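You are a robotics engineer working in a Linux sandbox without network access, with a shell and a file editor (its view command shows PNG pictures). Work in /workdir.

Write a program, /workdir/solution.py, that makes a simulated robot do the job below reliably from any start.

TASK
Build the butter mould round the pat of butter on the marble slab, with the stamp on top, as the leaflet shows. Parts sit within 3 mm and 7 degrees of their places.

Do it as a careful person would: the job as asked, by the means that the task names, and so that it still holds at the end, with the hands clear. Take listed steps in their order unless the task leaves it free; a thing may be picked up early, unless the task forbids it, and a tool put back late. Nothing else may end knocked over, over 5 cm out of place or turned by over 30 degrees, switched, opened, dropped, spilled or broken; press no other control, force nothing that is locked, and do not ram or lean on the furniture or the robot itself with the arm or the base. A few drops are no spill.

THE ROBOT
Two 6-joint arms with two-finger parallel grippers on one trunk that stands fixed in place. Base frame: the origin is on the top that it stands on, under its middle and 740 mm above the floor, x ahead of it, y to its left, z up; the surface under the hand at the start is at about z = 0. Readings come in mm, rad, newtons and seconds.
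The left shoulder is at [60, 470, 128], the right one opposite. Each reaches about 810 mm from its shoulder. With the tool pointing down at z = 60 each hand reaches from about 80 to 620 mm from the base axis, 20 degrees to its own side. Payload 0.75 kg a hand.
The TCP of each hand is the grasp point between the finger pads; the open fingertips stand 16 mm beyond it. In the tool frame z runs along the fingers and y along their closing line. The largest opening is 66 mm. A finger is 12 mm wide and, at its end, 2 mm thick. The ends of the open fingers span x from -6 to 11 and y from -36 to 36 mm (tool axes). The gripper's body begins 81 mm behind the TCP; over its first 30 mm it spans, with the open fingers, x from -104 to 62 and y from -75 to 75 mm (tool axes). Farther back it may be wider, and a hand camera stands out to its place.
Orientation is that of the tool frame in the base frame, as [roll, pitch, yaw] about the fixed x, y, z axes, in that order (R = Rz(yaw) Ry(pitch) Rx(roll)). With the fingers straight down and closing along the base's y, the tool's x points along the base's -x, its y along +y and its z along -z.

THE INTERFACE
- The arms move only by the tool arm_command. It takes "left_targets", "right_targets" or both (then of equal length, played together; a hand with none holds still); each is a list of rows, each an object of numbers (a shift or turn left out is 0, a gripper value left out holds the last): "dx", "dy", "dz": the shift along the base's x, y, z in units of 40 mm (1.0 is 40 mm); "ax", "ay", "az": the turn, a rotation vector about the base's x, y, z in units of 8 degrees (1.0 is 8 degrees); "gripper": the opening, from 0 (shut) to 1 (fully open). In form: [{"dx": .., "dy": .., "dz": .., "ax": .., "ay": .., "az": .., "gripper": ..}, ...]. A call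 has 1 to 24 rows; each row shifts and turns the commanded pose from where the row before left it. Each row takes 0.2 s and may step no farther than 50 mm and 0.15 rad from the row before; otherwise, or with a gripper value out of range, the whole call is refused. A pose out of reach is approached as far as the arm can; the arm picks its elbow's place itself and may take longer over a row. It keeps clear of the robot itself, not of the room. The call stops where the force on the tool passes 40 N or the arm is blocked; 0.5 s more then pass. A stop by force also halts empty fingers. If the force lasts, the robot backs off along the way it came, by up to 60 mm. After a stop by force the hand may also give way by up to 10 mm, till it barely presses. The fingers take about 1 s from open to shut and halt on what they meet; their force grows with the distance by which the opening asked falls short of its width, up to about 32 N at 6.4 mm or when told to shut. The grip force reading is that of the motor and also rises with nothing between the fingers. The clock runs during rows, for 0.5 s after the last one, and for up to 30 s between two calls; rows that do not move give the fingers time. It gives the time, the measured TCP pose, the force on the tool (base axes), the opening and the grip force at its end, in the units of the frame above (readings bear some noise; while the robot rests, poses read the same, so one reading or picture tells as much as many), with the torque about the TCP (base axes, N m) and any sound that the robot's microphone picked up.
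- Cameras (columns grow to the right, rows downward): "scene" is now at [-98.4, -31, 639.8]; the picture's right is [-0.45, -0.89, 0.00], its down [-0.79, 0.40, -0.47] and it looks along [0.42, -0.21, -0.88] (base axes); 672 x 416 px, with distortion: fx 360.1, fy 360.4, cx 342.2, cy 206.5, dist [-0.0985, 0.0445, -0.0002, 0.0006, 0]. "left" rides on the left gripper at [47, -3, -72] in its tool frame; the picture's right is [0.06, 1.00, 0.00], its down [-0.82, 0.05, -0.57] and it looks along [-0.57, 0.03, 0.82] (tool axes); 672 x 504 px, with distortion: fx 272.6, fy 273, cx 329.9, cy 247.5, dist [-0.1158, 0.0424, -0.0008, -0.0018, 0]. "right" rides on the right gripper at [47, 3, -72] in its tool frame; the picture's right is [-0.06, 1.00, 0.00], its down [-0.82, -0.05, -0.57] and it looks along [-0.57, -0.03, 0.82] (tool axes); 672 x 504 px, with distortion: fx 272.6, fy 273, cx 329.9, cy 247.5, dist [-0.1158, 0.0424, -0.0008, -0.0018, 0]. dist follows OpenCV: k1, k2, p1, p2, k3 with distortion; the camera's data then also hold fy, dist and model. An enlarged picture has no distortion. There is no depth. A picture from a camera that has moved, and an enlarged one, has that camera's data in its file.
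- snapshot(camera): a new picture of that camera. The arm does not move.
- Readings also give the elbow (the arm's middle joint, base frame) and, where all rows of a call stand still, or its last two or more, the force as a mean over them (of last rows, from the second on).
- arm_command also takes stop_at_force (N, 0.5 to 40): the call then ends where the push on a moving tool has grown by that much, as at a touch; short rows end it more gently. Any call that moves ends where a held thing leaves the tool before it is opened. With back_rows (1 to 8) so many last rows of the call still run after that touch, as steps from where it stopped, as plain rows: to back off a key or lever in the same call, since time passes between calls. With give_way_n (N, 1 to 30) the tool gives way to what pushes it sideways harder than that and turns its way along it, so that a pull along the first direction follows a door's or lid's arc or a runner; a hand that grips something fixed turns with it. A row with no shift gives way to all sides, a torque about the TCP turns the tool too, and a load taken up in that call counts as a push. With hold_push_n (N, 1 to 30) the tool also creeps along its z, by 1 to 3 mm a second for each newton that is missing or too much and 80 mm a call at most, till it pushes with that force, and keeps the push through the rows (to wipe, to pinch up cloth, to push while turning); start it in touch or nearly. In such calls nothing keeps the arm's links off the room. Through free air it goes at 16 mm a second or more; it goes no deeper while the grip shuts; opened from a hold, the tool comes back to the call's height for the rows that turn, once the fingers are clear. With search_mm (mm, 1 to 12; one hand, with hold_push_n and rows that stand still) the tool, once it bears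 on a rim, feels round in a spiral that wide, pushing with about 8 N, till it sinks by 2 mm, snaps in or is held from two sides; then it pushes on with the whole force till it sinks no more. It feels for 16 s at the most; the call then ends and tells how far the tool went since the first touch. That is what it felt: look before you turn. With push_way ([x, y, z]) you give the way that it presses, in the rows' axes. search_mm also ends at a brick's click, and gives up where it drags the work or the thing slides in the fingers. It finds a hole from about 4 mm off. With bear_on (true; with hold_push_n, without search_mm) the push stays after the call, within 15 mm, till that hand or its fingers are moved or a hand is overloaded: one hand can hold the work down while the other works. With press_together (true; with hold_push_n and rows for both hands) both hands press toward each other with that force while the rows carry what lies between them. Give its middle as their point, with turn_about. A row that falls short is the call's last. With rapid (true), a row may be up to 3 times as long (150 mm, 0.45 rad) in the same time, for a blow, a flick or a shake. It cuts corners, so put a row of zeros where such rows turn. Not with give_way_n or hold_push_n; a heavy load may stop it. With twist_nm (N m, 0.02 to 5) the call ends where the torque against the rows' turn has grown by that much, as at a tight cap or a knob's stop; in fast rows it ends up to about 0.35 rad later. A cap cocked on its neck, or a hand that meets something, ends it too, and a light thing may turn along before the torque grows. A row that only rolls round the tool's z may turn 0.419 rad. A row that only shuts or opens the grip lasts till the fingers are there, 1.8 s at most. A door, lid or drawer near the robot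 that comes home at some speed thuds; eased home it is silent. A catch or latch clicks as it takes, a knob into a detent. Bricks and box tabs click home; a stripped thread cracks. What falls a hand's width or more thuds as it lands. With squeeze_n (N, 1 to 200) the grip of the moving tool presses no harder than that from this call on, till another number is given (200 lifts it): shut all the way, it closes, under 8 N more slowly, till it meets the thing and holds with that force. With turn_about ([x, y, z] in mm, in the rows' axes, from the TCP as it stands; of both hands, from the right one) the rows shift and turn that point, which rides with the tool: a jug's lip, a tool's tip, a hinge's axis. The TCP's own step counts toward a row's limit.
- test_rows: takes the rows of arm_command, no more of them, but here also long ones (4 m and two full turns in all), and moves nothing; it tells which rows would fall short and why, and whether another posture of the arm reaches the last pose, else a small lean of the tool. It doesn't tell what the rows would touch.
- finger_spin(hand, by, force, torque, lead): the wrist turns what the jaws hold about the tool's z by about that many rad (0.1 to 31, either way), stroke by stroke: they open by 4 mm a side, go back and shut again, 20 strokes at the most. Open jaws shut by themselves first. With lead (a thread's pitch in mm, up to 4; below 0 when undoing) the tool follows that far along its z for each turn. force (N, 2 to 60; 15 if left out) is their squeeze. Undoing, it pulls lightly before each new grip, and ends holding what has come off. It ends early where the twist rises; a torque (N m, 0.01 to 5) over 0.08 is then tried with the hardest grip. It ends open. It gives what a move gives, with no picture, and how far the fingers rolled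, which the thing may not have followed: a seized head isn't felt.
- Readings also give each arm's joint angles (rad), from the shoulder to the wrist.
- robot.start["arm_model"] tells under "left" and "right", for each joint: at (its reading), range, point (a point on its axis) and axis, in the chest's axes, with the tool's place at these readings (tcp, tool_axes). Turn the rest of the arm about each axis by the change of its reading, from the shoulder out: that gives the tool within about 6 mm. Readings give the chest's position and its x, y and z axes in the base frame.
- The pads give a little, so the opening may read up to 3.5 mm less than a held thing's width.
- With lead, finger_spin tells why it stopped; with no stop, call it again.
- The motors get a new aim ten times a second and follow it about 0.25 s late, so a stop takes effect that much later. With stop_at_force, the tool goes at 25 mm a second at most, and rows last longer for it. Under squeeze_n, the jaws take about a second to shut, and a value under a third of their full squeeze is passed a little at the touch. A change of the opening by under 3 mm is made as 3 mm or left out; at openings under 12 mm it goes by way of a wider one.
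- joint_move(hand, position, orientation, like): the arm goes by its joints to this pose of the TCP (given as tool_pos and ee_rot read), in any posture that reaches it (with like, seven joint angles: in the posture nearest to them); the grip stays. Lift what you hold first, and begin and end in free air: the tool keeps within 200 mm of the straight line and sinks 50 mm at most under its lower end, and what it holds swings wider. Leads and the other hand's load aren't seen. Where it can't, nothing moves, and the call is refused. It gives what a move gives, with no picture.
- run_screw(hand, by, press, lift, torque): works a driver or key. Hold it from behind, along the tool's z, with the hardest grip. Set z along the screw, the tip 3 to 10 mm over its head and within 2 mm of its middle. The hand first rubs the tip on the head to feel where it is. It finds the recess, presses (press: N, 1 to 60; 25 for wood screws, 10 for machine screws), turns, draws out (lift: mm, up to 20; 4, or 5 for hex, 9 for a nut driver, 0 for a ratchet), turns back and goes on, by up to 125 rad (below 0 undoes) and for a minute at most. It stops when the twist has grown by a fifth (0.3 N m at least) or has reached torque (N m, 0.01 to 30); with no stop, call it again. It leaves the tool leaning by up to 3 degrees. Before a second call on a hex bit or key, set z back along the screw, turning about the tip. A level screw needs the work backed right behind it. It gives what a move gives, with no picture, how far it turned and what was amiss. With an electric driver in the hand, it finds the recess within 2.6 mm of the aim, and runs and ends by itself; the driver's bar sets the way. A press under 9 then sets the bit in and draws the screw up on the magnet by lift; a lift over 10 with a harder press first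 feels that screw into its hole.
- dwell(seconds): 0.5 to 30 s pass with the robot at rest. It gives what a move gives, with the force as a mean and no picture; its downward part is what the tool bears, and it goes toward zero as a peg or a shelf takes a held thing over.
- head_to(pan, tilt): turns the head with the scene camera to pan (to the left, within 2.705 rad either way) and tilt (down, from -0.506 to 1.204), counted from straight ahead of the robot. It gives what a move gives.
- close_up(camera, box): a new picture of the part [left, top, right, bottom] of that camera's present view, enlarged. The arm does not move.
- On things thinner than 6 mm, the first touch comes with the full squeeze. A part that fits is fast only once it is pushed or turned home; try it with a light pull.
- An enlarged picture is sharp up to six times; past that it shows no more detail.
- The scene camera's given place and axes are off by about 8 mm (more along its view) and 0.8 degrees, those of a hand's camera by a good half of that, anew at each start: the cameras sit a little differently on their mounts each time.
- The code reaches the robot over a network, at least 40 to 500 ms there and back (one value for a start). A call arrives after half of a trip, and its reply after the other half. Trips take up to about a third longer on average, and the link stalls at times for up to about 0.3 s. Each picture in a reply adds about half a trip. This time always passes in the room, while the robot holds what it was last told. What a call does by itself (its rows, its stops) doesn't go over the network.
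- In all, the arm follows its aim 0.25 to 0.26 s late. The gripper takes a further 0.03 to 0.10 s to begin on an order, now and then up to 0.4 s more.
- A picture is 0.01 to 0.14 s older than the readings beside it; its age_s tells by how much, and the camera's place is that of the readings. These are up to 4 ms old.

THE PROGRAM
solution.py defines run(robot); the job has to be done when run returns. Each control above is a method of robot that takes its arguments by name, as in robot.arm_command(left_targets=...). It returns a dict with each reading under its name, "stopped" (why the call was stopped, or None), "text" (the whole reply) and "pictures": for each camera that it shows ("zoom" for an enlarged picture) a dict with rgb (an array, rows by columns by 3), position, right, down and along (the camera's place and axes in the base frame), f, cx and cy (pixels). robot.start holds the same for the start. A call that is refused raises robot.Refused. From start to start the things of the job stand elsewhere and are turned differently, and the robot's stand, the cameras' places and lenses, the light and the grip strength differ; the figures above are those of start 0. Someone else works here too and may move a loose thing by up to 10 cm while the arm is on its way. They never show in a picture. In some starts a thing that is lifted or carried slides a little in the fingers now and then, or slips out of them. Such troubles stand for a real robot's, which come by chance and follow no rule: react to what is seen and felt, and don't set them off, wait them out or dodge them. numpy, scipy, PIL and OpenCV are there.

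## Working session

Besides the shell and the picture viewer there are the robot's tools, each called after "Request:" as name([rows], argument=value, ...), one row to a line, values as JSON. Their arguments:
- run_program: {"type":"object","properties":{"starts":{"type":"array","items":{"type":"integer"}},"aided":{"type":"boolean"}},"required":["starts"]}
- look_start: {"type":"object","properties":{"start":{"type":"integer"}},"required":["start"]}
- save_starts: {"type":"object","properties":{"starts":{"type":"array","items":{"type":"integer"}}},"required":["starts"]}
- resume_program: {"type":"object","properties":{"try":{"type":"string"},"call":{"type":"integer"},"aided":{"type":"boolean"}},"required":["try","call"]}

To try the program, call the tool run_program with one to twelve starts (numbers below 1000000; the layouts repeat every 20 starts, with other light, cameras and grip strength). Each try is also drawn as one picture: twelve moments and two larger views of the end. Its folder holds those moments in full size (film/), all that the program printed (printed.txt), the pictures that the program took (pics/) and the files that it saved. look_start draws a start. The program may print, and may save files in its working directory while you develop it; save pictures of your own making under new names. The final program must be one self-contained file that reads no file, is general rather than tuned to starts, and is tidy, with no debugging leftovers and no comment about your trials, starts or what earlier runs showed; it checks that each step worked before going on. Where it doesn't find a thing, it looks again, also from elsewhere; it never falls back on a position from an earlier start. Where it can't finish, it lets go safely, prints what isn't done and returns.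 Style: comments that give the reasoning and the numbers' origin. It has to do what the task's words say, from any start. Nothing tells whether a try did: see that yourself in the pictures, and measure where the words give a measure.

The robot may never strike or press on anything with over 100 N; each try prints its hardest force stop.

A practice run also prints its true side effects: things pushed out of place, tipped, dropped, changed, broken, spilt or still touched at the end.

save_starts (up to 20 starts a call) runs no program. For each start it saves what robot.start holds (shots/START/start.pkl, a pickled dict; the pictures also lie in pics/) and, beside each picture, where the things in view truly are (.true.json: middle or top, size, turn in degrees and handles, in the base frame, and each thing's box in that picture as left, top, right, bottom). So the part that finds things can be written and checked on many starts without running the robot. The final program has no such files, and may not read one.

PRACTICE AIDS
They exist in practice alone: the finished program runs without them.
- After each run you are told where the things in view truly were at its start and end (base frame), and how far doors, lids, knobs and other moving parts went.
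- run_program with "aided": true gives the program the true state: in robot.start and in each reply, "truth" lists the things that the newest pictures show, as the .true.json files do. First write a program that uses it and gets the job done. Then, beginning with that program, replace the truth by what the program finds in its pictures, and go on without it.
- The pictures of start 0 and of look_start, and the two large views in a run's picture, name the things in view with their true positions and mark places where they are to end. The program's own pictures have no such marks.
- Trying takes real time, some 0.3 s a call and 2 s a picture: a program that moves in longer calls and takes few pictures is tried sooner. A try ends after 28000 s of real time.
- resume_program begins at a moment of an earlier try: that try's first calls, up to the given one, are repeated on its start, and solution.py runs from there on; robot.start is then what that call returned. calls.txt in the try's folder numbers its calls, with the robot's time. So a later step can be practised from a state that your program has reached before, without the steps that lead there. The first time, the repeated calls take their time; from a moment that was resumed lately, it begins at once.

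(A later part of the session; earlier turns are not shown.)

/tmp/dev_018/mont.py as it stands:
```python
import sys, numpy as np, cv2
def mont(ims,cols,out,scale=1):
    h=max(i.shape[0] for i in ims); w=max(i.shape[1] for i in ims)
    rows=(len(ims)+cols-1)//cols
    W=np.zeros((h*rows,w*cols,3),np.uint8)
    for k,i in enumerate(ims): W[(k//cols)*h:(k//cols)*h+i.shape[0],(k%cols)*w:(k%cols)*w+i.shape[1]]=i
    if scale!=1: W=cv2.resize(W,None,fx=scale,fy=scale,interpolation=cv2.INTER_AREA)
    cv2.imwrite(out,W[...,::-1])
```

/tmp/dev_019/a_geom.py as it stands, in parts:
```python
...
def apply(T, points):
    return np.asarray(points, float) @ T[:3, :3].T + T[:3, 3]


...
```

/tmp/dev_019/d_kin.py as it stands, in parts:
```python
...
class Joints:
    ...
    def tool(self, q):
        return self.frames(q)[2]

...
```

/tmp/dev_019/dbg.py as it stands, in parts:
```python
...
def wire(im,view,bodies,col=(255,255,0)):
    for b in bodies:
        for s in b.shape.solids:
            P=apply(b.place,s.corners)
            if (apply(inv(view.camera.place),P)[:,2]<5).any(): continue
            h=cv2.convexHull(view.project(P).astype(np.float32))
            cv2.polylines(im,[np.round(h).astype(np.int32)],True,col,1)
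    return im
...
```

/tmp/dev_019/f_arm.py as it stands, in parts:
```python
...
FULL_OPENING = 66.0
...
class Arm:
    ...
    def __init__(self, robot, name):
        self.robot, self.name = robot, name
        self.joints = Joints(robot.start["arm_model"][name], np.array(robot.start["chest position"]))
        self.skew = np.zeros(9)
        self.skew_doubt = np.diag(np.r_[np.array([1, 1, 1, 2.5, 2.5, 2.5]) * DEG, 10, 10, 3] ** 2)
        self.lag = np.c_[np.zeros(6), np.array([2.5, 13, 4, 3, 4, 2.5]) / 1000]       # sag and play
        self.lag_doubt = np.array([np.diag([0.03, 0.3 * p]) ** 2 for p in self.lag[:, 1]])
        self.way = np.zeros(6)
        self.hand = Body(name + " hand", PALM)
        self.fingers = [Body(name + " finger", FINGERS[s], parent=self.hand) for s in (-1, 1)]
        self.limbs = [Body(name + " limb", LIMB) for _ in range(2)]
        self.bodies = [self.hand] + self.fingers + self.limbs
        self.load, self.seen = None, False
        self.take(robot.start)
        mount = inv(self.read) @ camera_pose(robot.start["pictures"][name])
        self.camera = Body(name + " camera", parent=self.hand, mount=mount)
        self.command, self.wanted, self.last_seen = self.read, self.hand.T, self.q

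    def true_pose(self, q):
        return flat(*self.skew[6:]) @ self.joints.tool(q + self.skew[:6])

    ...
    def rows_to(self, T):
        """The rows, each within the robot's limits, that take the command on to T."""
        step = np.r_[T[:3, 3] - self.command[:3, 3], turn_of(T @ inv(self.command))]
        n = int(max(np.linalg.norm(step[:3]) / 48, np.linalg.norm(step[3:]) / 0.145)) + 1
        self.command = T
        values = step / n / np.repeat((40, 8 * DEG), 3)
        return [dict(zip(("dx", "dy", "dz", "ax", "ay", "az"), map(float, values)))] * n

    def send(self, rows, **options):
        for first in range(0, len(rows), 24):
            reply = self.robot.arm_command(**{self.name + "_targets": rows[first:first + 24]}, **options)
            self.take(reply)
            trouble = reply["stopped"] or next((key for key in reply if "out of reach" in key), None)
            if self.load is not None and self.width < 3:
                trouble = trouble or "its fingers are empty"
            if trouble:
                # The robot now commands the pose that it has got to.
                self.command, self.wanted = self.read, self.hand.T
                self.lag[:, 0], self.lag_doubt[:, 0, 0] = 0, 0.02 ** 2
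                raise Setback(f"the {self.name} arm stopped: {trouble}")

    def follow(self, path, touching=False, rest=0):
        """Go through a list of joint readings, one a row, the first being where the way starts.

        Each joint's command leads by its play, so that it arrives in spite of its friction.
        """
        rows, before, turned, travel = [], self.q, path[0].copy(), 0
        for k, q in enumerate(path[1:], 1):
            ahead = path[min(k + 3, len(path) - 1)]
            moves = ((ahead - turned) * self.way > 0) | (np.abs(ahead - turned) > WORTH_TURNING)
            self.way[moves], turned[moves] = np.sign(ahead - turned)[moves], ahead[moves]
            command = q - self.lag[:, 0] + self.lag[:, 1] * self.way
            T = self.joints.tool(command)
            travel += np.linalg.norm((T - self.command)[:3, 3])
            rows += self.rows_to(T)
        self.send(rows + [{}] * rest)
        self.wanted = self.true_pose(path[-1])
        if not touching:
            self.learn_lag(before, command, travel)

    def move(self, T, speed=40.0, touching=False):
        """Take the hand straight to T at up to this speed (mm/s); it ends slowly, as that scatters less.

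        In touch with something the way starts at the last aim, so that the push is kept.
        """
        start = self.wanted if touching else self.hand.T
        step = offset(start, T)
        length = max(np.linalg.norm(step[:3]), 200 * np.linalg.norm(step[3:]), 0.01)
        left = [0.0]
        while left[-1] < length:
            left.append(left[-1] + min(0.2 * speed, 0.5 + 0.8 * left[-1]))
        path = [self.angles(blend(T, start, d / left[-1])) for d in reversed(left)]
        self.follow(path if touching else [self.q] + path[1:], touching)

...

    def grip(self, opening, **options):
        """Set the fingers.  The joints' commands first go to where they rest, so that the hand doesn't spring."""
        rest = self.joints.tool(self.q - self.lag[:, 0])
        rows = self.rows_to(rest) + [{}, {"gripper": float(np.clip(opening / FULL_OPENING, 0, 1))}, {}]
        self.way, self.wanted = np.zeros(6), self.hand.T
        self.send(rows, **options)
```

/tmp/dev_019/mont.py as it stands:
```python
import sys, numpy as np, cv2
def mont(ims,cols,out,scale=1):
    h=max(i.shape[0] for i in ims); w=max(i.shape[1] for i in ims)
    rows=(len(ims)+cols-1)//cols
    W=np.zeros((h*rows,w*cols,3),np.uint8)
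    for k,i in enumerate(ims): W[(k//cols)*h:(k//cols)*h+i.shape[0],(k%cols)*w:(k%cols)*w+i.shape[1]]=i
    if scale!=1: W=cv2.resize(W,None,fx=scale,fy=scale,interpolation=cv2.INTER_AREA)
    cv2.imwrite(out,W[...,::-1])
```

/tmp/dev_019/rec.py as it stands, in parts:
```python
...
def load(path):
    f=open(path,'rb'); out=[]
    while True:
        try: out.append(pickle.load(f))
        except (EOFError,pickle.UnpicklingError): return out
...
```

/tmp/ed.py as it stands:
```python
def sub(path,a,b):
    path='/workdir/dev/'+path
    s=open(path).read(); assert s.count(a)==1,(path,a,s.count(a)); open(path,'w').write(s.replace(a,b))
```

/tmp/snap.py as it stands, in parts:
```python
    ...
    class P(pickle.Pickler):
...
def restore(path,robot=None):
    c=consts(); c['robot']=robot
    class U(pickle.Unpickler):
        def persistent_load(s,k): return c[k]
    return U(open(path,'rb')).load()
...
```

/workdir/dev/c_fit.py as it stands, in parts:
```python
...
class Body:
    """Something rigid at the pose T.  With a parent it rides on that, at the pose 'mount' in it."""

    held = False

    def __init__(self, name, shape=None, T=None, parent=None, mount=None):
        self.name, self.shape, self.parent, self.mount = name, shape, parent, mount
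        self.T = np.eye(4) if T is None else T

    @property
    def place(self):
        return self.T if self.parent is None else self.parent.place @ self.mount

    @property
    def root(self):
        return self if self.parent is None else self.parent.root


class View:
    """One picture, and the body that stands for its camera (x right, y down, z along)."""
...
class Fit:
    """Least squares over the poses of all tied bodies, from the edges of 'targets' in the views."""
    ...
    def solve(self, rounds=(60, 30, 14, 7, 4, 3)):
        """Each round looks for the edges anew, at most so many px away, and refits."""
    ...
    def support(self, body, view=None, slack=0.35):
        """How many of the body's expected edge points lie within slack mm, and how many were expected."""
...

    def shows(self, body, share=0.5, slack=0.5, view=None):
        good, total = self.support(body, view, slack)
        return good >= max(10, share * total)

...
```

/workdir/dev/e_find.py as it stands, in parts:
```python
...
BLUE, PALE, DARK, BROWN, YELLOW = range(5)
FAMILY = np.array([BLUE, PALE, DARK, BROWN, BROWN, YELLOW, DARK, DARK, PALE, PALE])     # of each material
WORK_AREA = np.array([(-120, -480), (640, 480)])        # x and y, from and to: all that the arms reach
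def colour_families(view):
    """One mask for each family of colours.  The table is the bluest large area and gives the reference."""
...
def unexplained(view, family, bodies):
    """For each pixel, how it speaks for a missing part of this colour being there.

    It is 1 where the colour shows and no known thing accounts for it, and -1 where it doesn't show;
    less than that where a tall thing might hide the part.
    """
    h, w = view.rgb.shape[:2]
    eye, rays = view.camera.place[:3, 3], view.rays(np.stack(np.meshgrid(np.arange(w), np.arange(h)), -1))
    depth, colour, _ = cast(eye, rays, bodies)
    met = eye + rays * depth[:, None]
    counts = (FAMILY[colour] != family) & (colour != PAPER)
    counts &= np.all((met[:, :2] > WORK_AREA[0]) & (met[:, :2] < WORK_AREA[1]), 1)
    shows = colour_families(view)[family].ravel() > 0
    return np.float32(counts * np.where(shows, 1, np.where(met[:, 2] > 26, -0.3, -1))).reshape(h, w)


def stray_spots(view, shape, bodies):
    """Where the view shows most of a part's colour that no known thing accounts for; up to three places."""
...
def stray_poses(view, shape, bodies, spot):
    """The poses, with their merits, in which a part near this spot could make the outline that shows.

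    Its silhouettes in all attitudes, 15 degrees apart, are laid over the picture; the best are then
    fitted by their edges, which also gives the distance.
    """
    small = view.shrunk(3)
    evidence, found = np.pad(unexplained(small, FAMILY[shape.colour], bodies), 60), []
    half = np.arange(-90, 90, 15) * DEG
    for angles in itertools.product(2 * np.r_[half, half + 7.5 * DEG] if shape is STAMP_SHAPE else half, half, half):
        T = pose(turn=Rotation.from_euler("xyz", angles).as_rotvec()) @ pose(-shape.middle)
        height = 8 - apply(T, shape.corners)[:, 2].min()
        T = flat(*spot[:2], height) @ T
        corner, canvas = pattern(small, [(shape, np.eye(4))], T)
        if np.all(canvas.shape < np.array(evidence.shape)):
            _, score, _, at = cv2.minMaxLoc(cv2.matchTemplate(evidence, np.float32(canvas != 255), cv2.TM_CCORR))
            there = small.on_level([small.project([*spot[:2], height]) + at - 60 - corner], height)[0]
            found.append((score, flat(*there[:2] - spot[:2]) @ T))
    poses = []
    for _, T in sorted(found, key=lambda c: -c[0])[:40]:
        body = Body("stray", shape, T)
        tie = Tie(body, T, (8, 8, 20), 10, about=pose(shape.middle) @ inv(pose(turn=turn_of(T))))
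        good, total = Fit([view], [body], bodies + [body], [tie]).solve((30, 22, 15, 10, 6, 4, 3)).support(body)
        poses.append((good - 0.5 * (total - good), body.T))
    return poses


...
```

View /tmp/v.jpg

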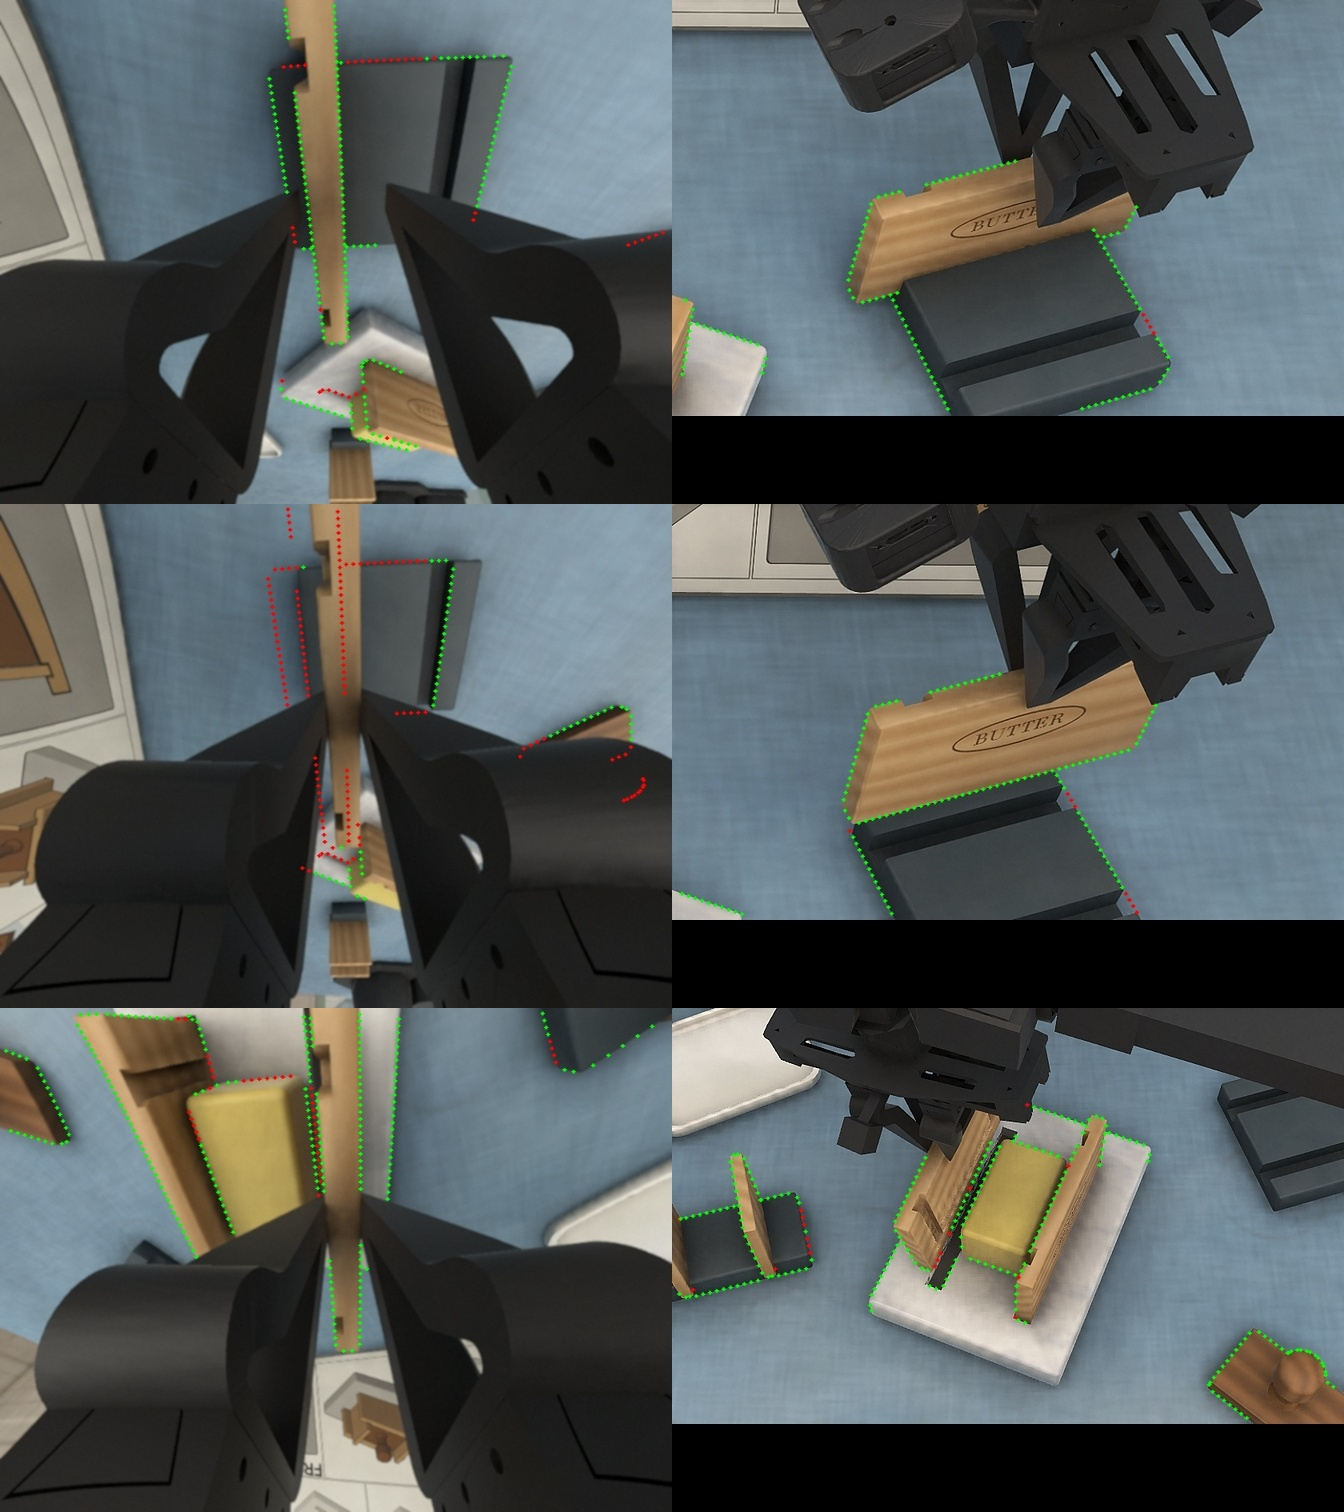

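```bash
cd /tmp && cat > /tmp/e2.py <<'EOF'
from ed import sub
# ---- arm
sub('f_arm.py','''        self.load, self.seen = None, False
''','''        self.load, self.hold, self.troubles = None, None, 0      # what it holds, how, and the setbacks with it
        self.seen = self.located = False        # whether pictures have shown the hand, and its camera's mount
''')
sub('f_arm.py','''    def true_pose(self, q):''','''    @property
    def slipped(self):
        """The fingers have shut on where the load was; its width reads up to 3.5 mm low."""
        return self.load is not None and self.width < max(3, self.hold.width - 15)

    def true_pose(self, q):''')
sub('f_arm.py','''            if self.load is not None and self.width < 3:
''','''            if self.slipped:
''')
sub('f_arm.py','''    def follow(self, path, touching=False, rest=0):''','''    def follow(self, path, touching=False, rest=0, **options):''')
sub('f_arm.py','''        self.send(rows + [{}] * rest)''','''        self.send(rows + [{}] * rest, **options)''')
sub('f_arm.py','''    def move(self, T, speed=40.0, touching=False):''','''    def move(self, T, speed=40.0, touching=False, **options):''')
sub('f_arm.py','''[self.q] + path[1:], touching)''','''[self.q] + path[1:], touching, **options)''')
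sub('f_arm.py','''    def grip(self, opening, **options):
        """Set the fingers.  The joints' commands first go to where they rest, so that the hand doesn't spring."""
        rest = self.joints.tool(self.q - self.lag[:, 0])
        rows = self.rows_to(rest) + [{}, {"gripper": float(np.clip(opening / FULL_OPENING, 0, 1))}, {}]
        self.way, self.wanted = np.zeros(6), self.hand.T
        self.send(rows, **options)
''','''    def ease(self):
        """Take the joints' commands to where they rest, so that the hand doesn't spring when it comes free."""
        self.way, self.wanted = np.zeros(6), self.hand.T
        self.send(self.rows_to(self.joints.tool(self.q - self.lag[:, 0])) + [{}])

    def grip(self, opening, **options):
        self.send([{"gripper": float(np.clip(opening / FULL_OPENING, 0, 1))}, {}], **options)
''')

# ---- fit
sub('c_fit.py','''    def shows(self, body,''','''    def merit(self, body):
        good, total = self.support(body, None, 0.5)
        return good - 0.5 * (total - good)

    def shows(self, body,''')
sub('e_find.py','''        good, total = Fit([view], [body], bodies + [body], [tie]).solve((30, 22, 15, 10, 6, 4, 3)).support(body)
        poses.append((good - 0.5 * (total - good), body.T))
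''','''        fit = Fit([view], [body], bodies + [body], [tie]).solve((30, 22, 15, 10, 6, 4, 3))
        poses.append((fit.merit(body), body.T))
''')
EOF
python /tmp/e2.py
cat > /tmp/ts.py <<'EOF'
import sys,time; sys.path.insert(0,'/tmp')
from snap import *
from dbg import wire,draw
from mont import mont
from rec import load
for run,n in (('019_start3',130),('019_start6',118)):
    w=restore(f'/tmp/snap_{run}_{n}.pkl'); L=load(f'/workdir/runs/{run}/rec.pkl')
    print(run,[b.name for b in w.lost],[(b.T[:3,3].round(),b.on and b.on.name) for b in w.sides])
    print([(i,L[i][0],L[i][1].get('box')) for i in range(n-14,n+12) if L[i][0]!='arm_command'])
EOF
python /tmp/ts.py; grep -v TRUTH /workdir/runs/019_start3/log.txt | awk -F'[][]' '$2>=108 && $2<=135' | cut -c1-170;  grep -v TRUTH /workdir/runs/019_start6/log.txt | awk -F'[][]' '$2>=98 && $2<=122' | cut -c1-170
```

```text
019_start3 ['long side'] [(array([189.,   7.,  14.]), 'slab'), (array([ 352., -120.,    8.]), 'long block')]
[(116, 'snapshot', None), (117, 'close_up', [343, 116, 455, 185]), (120, 'snapshot', None), (121, 'close_up', [346, 103, 459, 173]), (123, 'dwell', None), (126, 'snapshot', None), (127, 'close_up', [262, 168, 412, 262]), (128, 'close_up', [329, 113, 450, 188]), (129, 'close_up', [181, 190, 293, 259]), (130, 'close_up', [394, 212, 506, 281]), (131, 'close_up', [329, 107, 469, 194]), (132, 'close_up', [277, 157, 389, 226]), (133, 'close_up', [289, 120, 427, 205]), (134, 'head_to', None), (135, 'dwell', None), (136, 'snapshot', None), (137, 'snapshot', None), (138, 'close_up', [323, 173, 500, 283]), (139, 'close_up', [431, 148, 545, 219]), (140, 'close_up', [258, 166, 373, 237]), (141, 'close_up', [460, 267, 572, 337])]
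019_start6 ['long side'] [(array([ 290., -226.,    8.]), 'long block'), (array([168., -15.,  15.]), 'slab')]
[(104, 'close_up', [374, 149, 486, 219]), (107, 'snapshot', None), (108, 'close_up', [378, 141, 490, 210]), (111, 'dwell', None), (114, 'snapshot', None), (115, 'close_up', [279, 181, 411, 263]), (116, 'close_up', [368, 165, 480, 234]), (117, 'close_up', [223, 256, 335, 325]), (118, 'close_up', [338, 260, 450, 330]), (119, 'close_up', [374, 149, 486, 219]), (120, 'close_up', [286, 169, 398, 238]), (121, 'close_up', [285, 165, 397, 234]), (124, 'snapshot', None), (125, 'close_up', [286, 164, 398, 233]), (126, 'dwell', None), (129, 'snapshot', None)]
[111]   look right surprise [-0.49  0.81 -1.49  0.14  0.14  0.03] slab:0/0,25/25 block:47/78,104/108 side:65/65,85/85 stamp:24/24,0/0 
[112]     move [-1.44 -1.66  2.26  0.23 -0.11 -0.02]
[114]   look right surprise [-0.2  -0.27  0.07 -0.07 -0.02  0.07] slab:0/0,25/25 block:61/92,98/101 side:80/80,60/60 stamp:4/4,0/0 
[114] steer [-1.68 -1.86  2.47  0.19 -0.09  0.05]
[115]     move [-0.3  -1.1   0.33  0.32  0.06  0.06]
[117]   look right surprise [-0.21  0.05 -0.02 -0.16 -0.09  0.1 ] slab:0/0,25/25 block:77/97,73/73 side:62/62,44/44 
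[117] steer [-0.59 -0.83  0.62  0.1  -0.    0.05]
[118] gripped 9.9 33.1
[121]   look right surprise [ 0.45  0.12 -0.26  0.07  0.12 -0.19] block:41/61,93/97 side:63/67,83/83 stamp:10/10,0/0 
[121] in hand [-0.84  0.21  1.14  0.86  0.09 -0.07]
[121] route 30 0 0.12 1.7 [24, 24]
[122] SETBACK the right arm stopped: stopped in row 11 (right hand): the held thing left the tool; the commanded pose is now the measured one
[124] route 0 0 0.12 12.0 [40, 40]
[127] fit slab(171, 192) long side(54, 54) pat of butter(39, 40)
[128] fit long block(94, 122)
[129] fit small block(94, 105) short end(53, 54) short end(55, 55)
[130] fit stamp(105, 106)
[131] fit long side(0, 68)
[132] fit long side(23, 87)
[133] fit long side(13, 69)
[133] fit long side(13, 70)
[133] fit long side(4, 67)
[98]   look right surprise [-0.39  0.85 -0.34 -0.19 -0.37 -0.21] slab:0/1,21/21 block:35/66,29/53 side:65/65,73/73 side:0/0,1/1 
[99]     move [-1.41 -0.17  1.27 -0.07 -0.27  0.04]
[101]   look right surprise [-0.65 -0.09  0.2  -0.07  0.15  0.04] slab:0/0,21/21 block:40/70,34/56 side:78/78,62/64 side:0/0,1/1 
[101] steer [-1.99 -0.29  1.41 -0.12 -0.11  0.09]
[102]     move [-1.93 -0.34 -1.13  0.18 -0.14  0.36]
[104]   look right surprise [-0.08  0.09  0.06 -0.07  0.22  0.09] slab:0/0,21/21 block:46/74,33/56 side:89/89,50/50 side:0/0,1/1 
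[104] steer [-2.04 -0.21 -0.97  0.09  0.11  0.46]
[105] gripped 10.1 32.9
[108]   look right surprise [-0.15 -0.22 -0.46 -0.03  0.02  0.04] slab:0/1,1/1 block:29/63,20/41 side:72/73,84/84 
[108] in hand [-2.42  0.09 -0.48  0.35  0.08  0.17]
[108] route 30 0 0.12 2.2 [27, 24]
[110] SETBACK the right arm stopped: stopped in row 9 (right hand): the held thing left the tool; the commanded pose is now the measured one
[112] route 0 0 0.12 12.0 [40, 40]
[115] fit slab(135, 174) long side(49, 49) pat of butter(37, 39)
[116] fit long block(90, 110)
[117] fit small block(58, 75) short end(28, 28) short end(42, 42)
[118] fit stamp(89, 91)
[119] fit long side(0, 73)
[120] fit long side(17, 66)
[121] fit long side(53, 61)
[121] notches [169.48   6.99]
[121] PLAN long side right 0.7 True [228.97  -3.88  14.13]
[121] route 0 0 0.12 12.0 [40, 40]
```

```bash
cat > /tmp/ts.py <<'EOF'
import sys,time; sys.path.insert(0,'/tmp')
from snap import *
from dbg import wire,draw
from mont import mont
from rec import load
ims=[]
for run,n,c in (('019_start3',130,133),('019_start6',118,121)):
    w=restore(f'/tmp/snap_{run}_{n}.pkl'); L=load(f'/workdir/runs/{run}/rec.pkl')
    t0=time.time(); spots=stray_spots(w.overview,SIDE,w.bodies); print(spots,time.time()-t0)
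    view=View(L[c][2]['pictures']['zoom'],w.head)
    t0=time.time(); P=sorted(stray_poses(view,SIDE,w.bodies,spots[0]),key=lambda p:-p[0]); print(time.time()-t0)
    for m,T in P[:12]: print(m,apply(T,SIDE.middle).round(1),T[:3,0].round(2),T[:3,1].round(2))
    for m,T in P[:2]: ims.append(wire(view.rgb.astype(np.uint8).copy(),view,[Body('',SIDE,T)]))
mont(ims,2,'/tmp/v.jpg')
EOF
python /tmp/ts.py
```

```text
[array([329.11, -34.89,  20.  ])] 0.7359447479248047
4.562619924545288
94.5 [326.1 -34.6  27.3] [ 1.   -0.06 -0.04] [-0.04 -0.   -1.  ]
94.5 [326.1 -34.6  27.4] [ 1.   -0.06 -0.04] [0.04 0.   1.  ]
93.0 [326.1 -34.6  27.4] [ 1.   -0.06 -0.04] [-0.04 -0.   -1.  ]
93.0 [326.  -34.6  27.5] [ 1.   -0.06 -0.04] [0.04 0.   1.  ]
93.0 [326.  -34.6  27.5] [ 1.   -0.06 -0.04] [-0.04 -0.   -1.  ]
93.0 [326.  -34.5  27.6] [ 1.   -0.06 -0.04] [0.04 0.   1.  ]
91.5 [326.  -34.6  27.5] [ 1.   -0.06 -0.04] [-0.04 -0.   -1.  ]
90.0 [322.7 -34.4  26.8] [ 1.   -0.06  0.05] [-0.04  0.01  1.  ]
90.0 [323.4 -34.4  26.9] [ 1.   -0.06  0.03] [ 0.03 -0.01 -1.  ]
89.5 [324.2 -34.4  26.9] [ 1.   -0.06  0.01] [ 0.01 -0.01 -1.  ]
52.5 [308.1 -32.8  42.1] [ 0.99 -0.06  0.14] [-0.11  0.41  0.91]
51.0 [313.  -33.2  40.3] [ 1.   -0.06 -0.04] [0.06 0.38 0.92]
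[array([ 143.62, -817.84,   20.  ]), array([ 139.83, -715.18,   20.  ]), array([ 422.97, -231.35,   20.  ])] 0.6115329265594482
4.5267250537872314
75.0 [237.2  -1.5  54.4] [ 0.12 -0.99 -0.  ] [ 0.99  0.12 -0.  ]
73.5 [237.2  -1.5  54.5] [ 0.12 -0.99 -0.  ] [ 0.99  0.12 -0.  ]
73.5 [237.2  -1.5  54.5] [ 0.12 -0.99 -0.  ] [ 0.99  0.12 -0.  ]
73.5 [237.2  -1.5  54.4] [ 0.12 -0.99 -0.  ] [ 0.99  0.12 -0.  ]
73.5 [237.2  -1.5  54.5] [ 0.12 -0.99 -0.  ] [ 0.99  0.12 -0.  ]
73.5 [237.2  -1.5  54.5] [ 0.13 -0.99 -0.  ] [ 0.99  0.13 -0.  ]
73.5 [237.2  -1.5  54.5] [ 0.12 -0.99 -0.  ] [ 0.99  0.12 -0.  ]
54.0 [243.5  -0.2  51.4] [ 0.15 -0.99 -0.05] [0.61 0.06 0.79]
37.5 [228.5   8.   76. ] [ 0.3  -0.9  -0.32] [ 0.65 -0.05  0.76]
33.5 [228.2   1.4  70.9] [ 0.3  -0.9  -0.31] [0.95 0.3  0.07]
32.0 [235.1  -0.9  59.3] [ 0.33 -0.87 -0.36] [0.94 0.33 0.07]
29.5 [231.9  -2.2  65.8] [ 0.38 -0.81 -0.45] [0.92 0.37 0.11]
```

View /tmp/v.jpg

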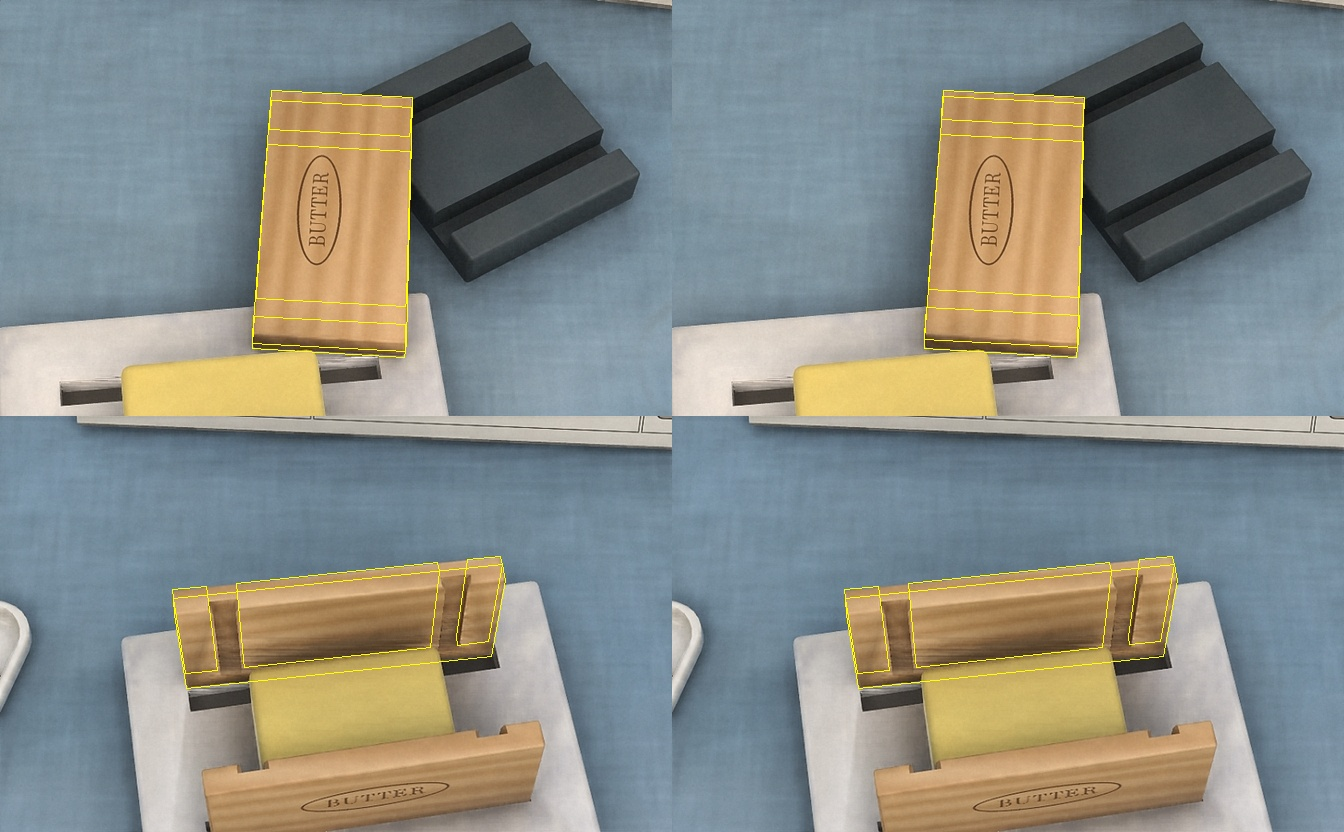

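```bash
cd /tmp && cat > /tmp/e3.py <<'EOF'
from ed import sub
sub('e_find.py','''    met = eye + rays * depth[:, None]
    counts = (FAMILY[colour] != family) & (colour != PAPER)
    counts &= np.all((met[:, :2] > WORK_AREA[0]) & (met[:, :2] < WORK_AREA[1]), 1)
    shows = colour_families(view)[family].ravel() > 0
    return np.float32(counts * np.where(shows, 1, np.where(met[:, 2] > 26, -0.3, -1))).reshape(h, w)
''','''    met = eye + rays * depth[:, None]
    counts = (FAMILY[colour] != family) & ~np.isin(colour, (PAPER, ROBOT))
    counts &= np.all((met[:, :2] > WORK_AREA[0]) & (met[:, :2] < WORK_AREA[1]), 1)
    shows = colour_families(view)[family].ravel() > 0
    return np.float32(counts * np.where(shows, 1, np.where(met[:, 2] > 26, -0.3, -1))).reshape(h, w)
''')
EOF
python /tmp/e3.py; cat > /tmp/ts2.py <<'EOF'
import sys,time; sys.path.insert(0,'/tmp')
from snap import *
from dbg import wire,draw
from mont import mont
ims=[]
for run,n,c in (('019_start3',130,133),('019_start6',118,121)):
    w=restore(f'/tmp/snap_{run}_{n}.pkl'); print(stray_spots(w.overview,SIDE,w.bodies), w.leaflet in w.lost)
    e=unexplained(w.overview,BROWN,w.bodies)
    ims+=[wire(w.overview.rgb.astype(np.uint8).copy(),w.overview,w.bodies),np.uint8(np.dstack([(e+1)*127]*3))]
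mont(ims,2,'/tmp/v.jpg')
EOF
python /tmp/ts2.py
```

```text
[array([329.11, -34.89,  20.  ])] False
[array([ 422.97, -231.35,   20.  ]), array([457.43, -69.43,  20.  ]), array([257.75,  14.63,  20.  ])] False
```

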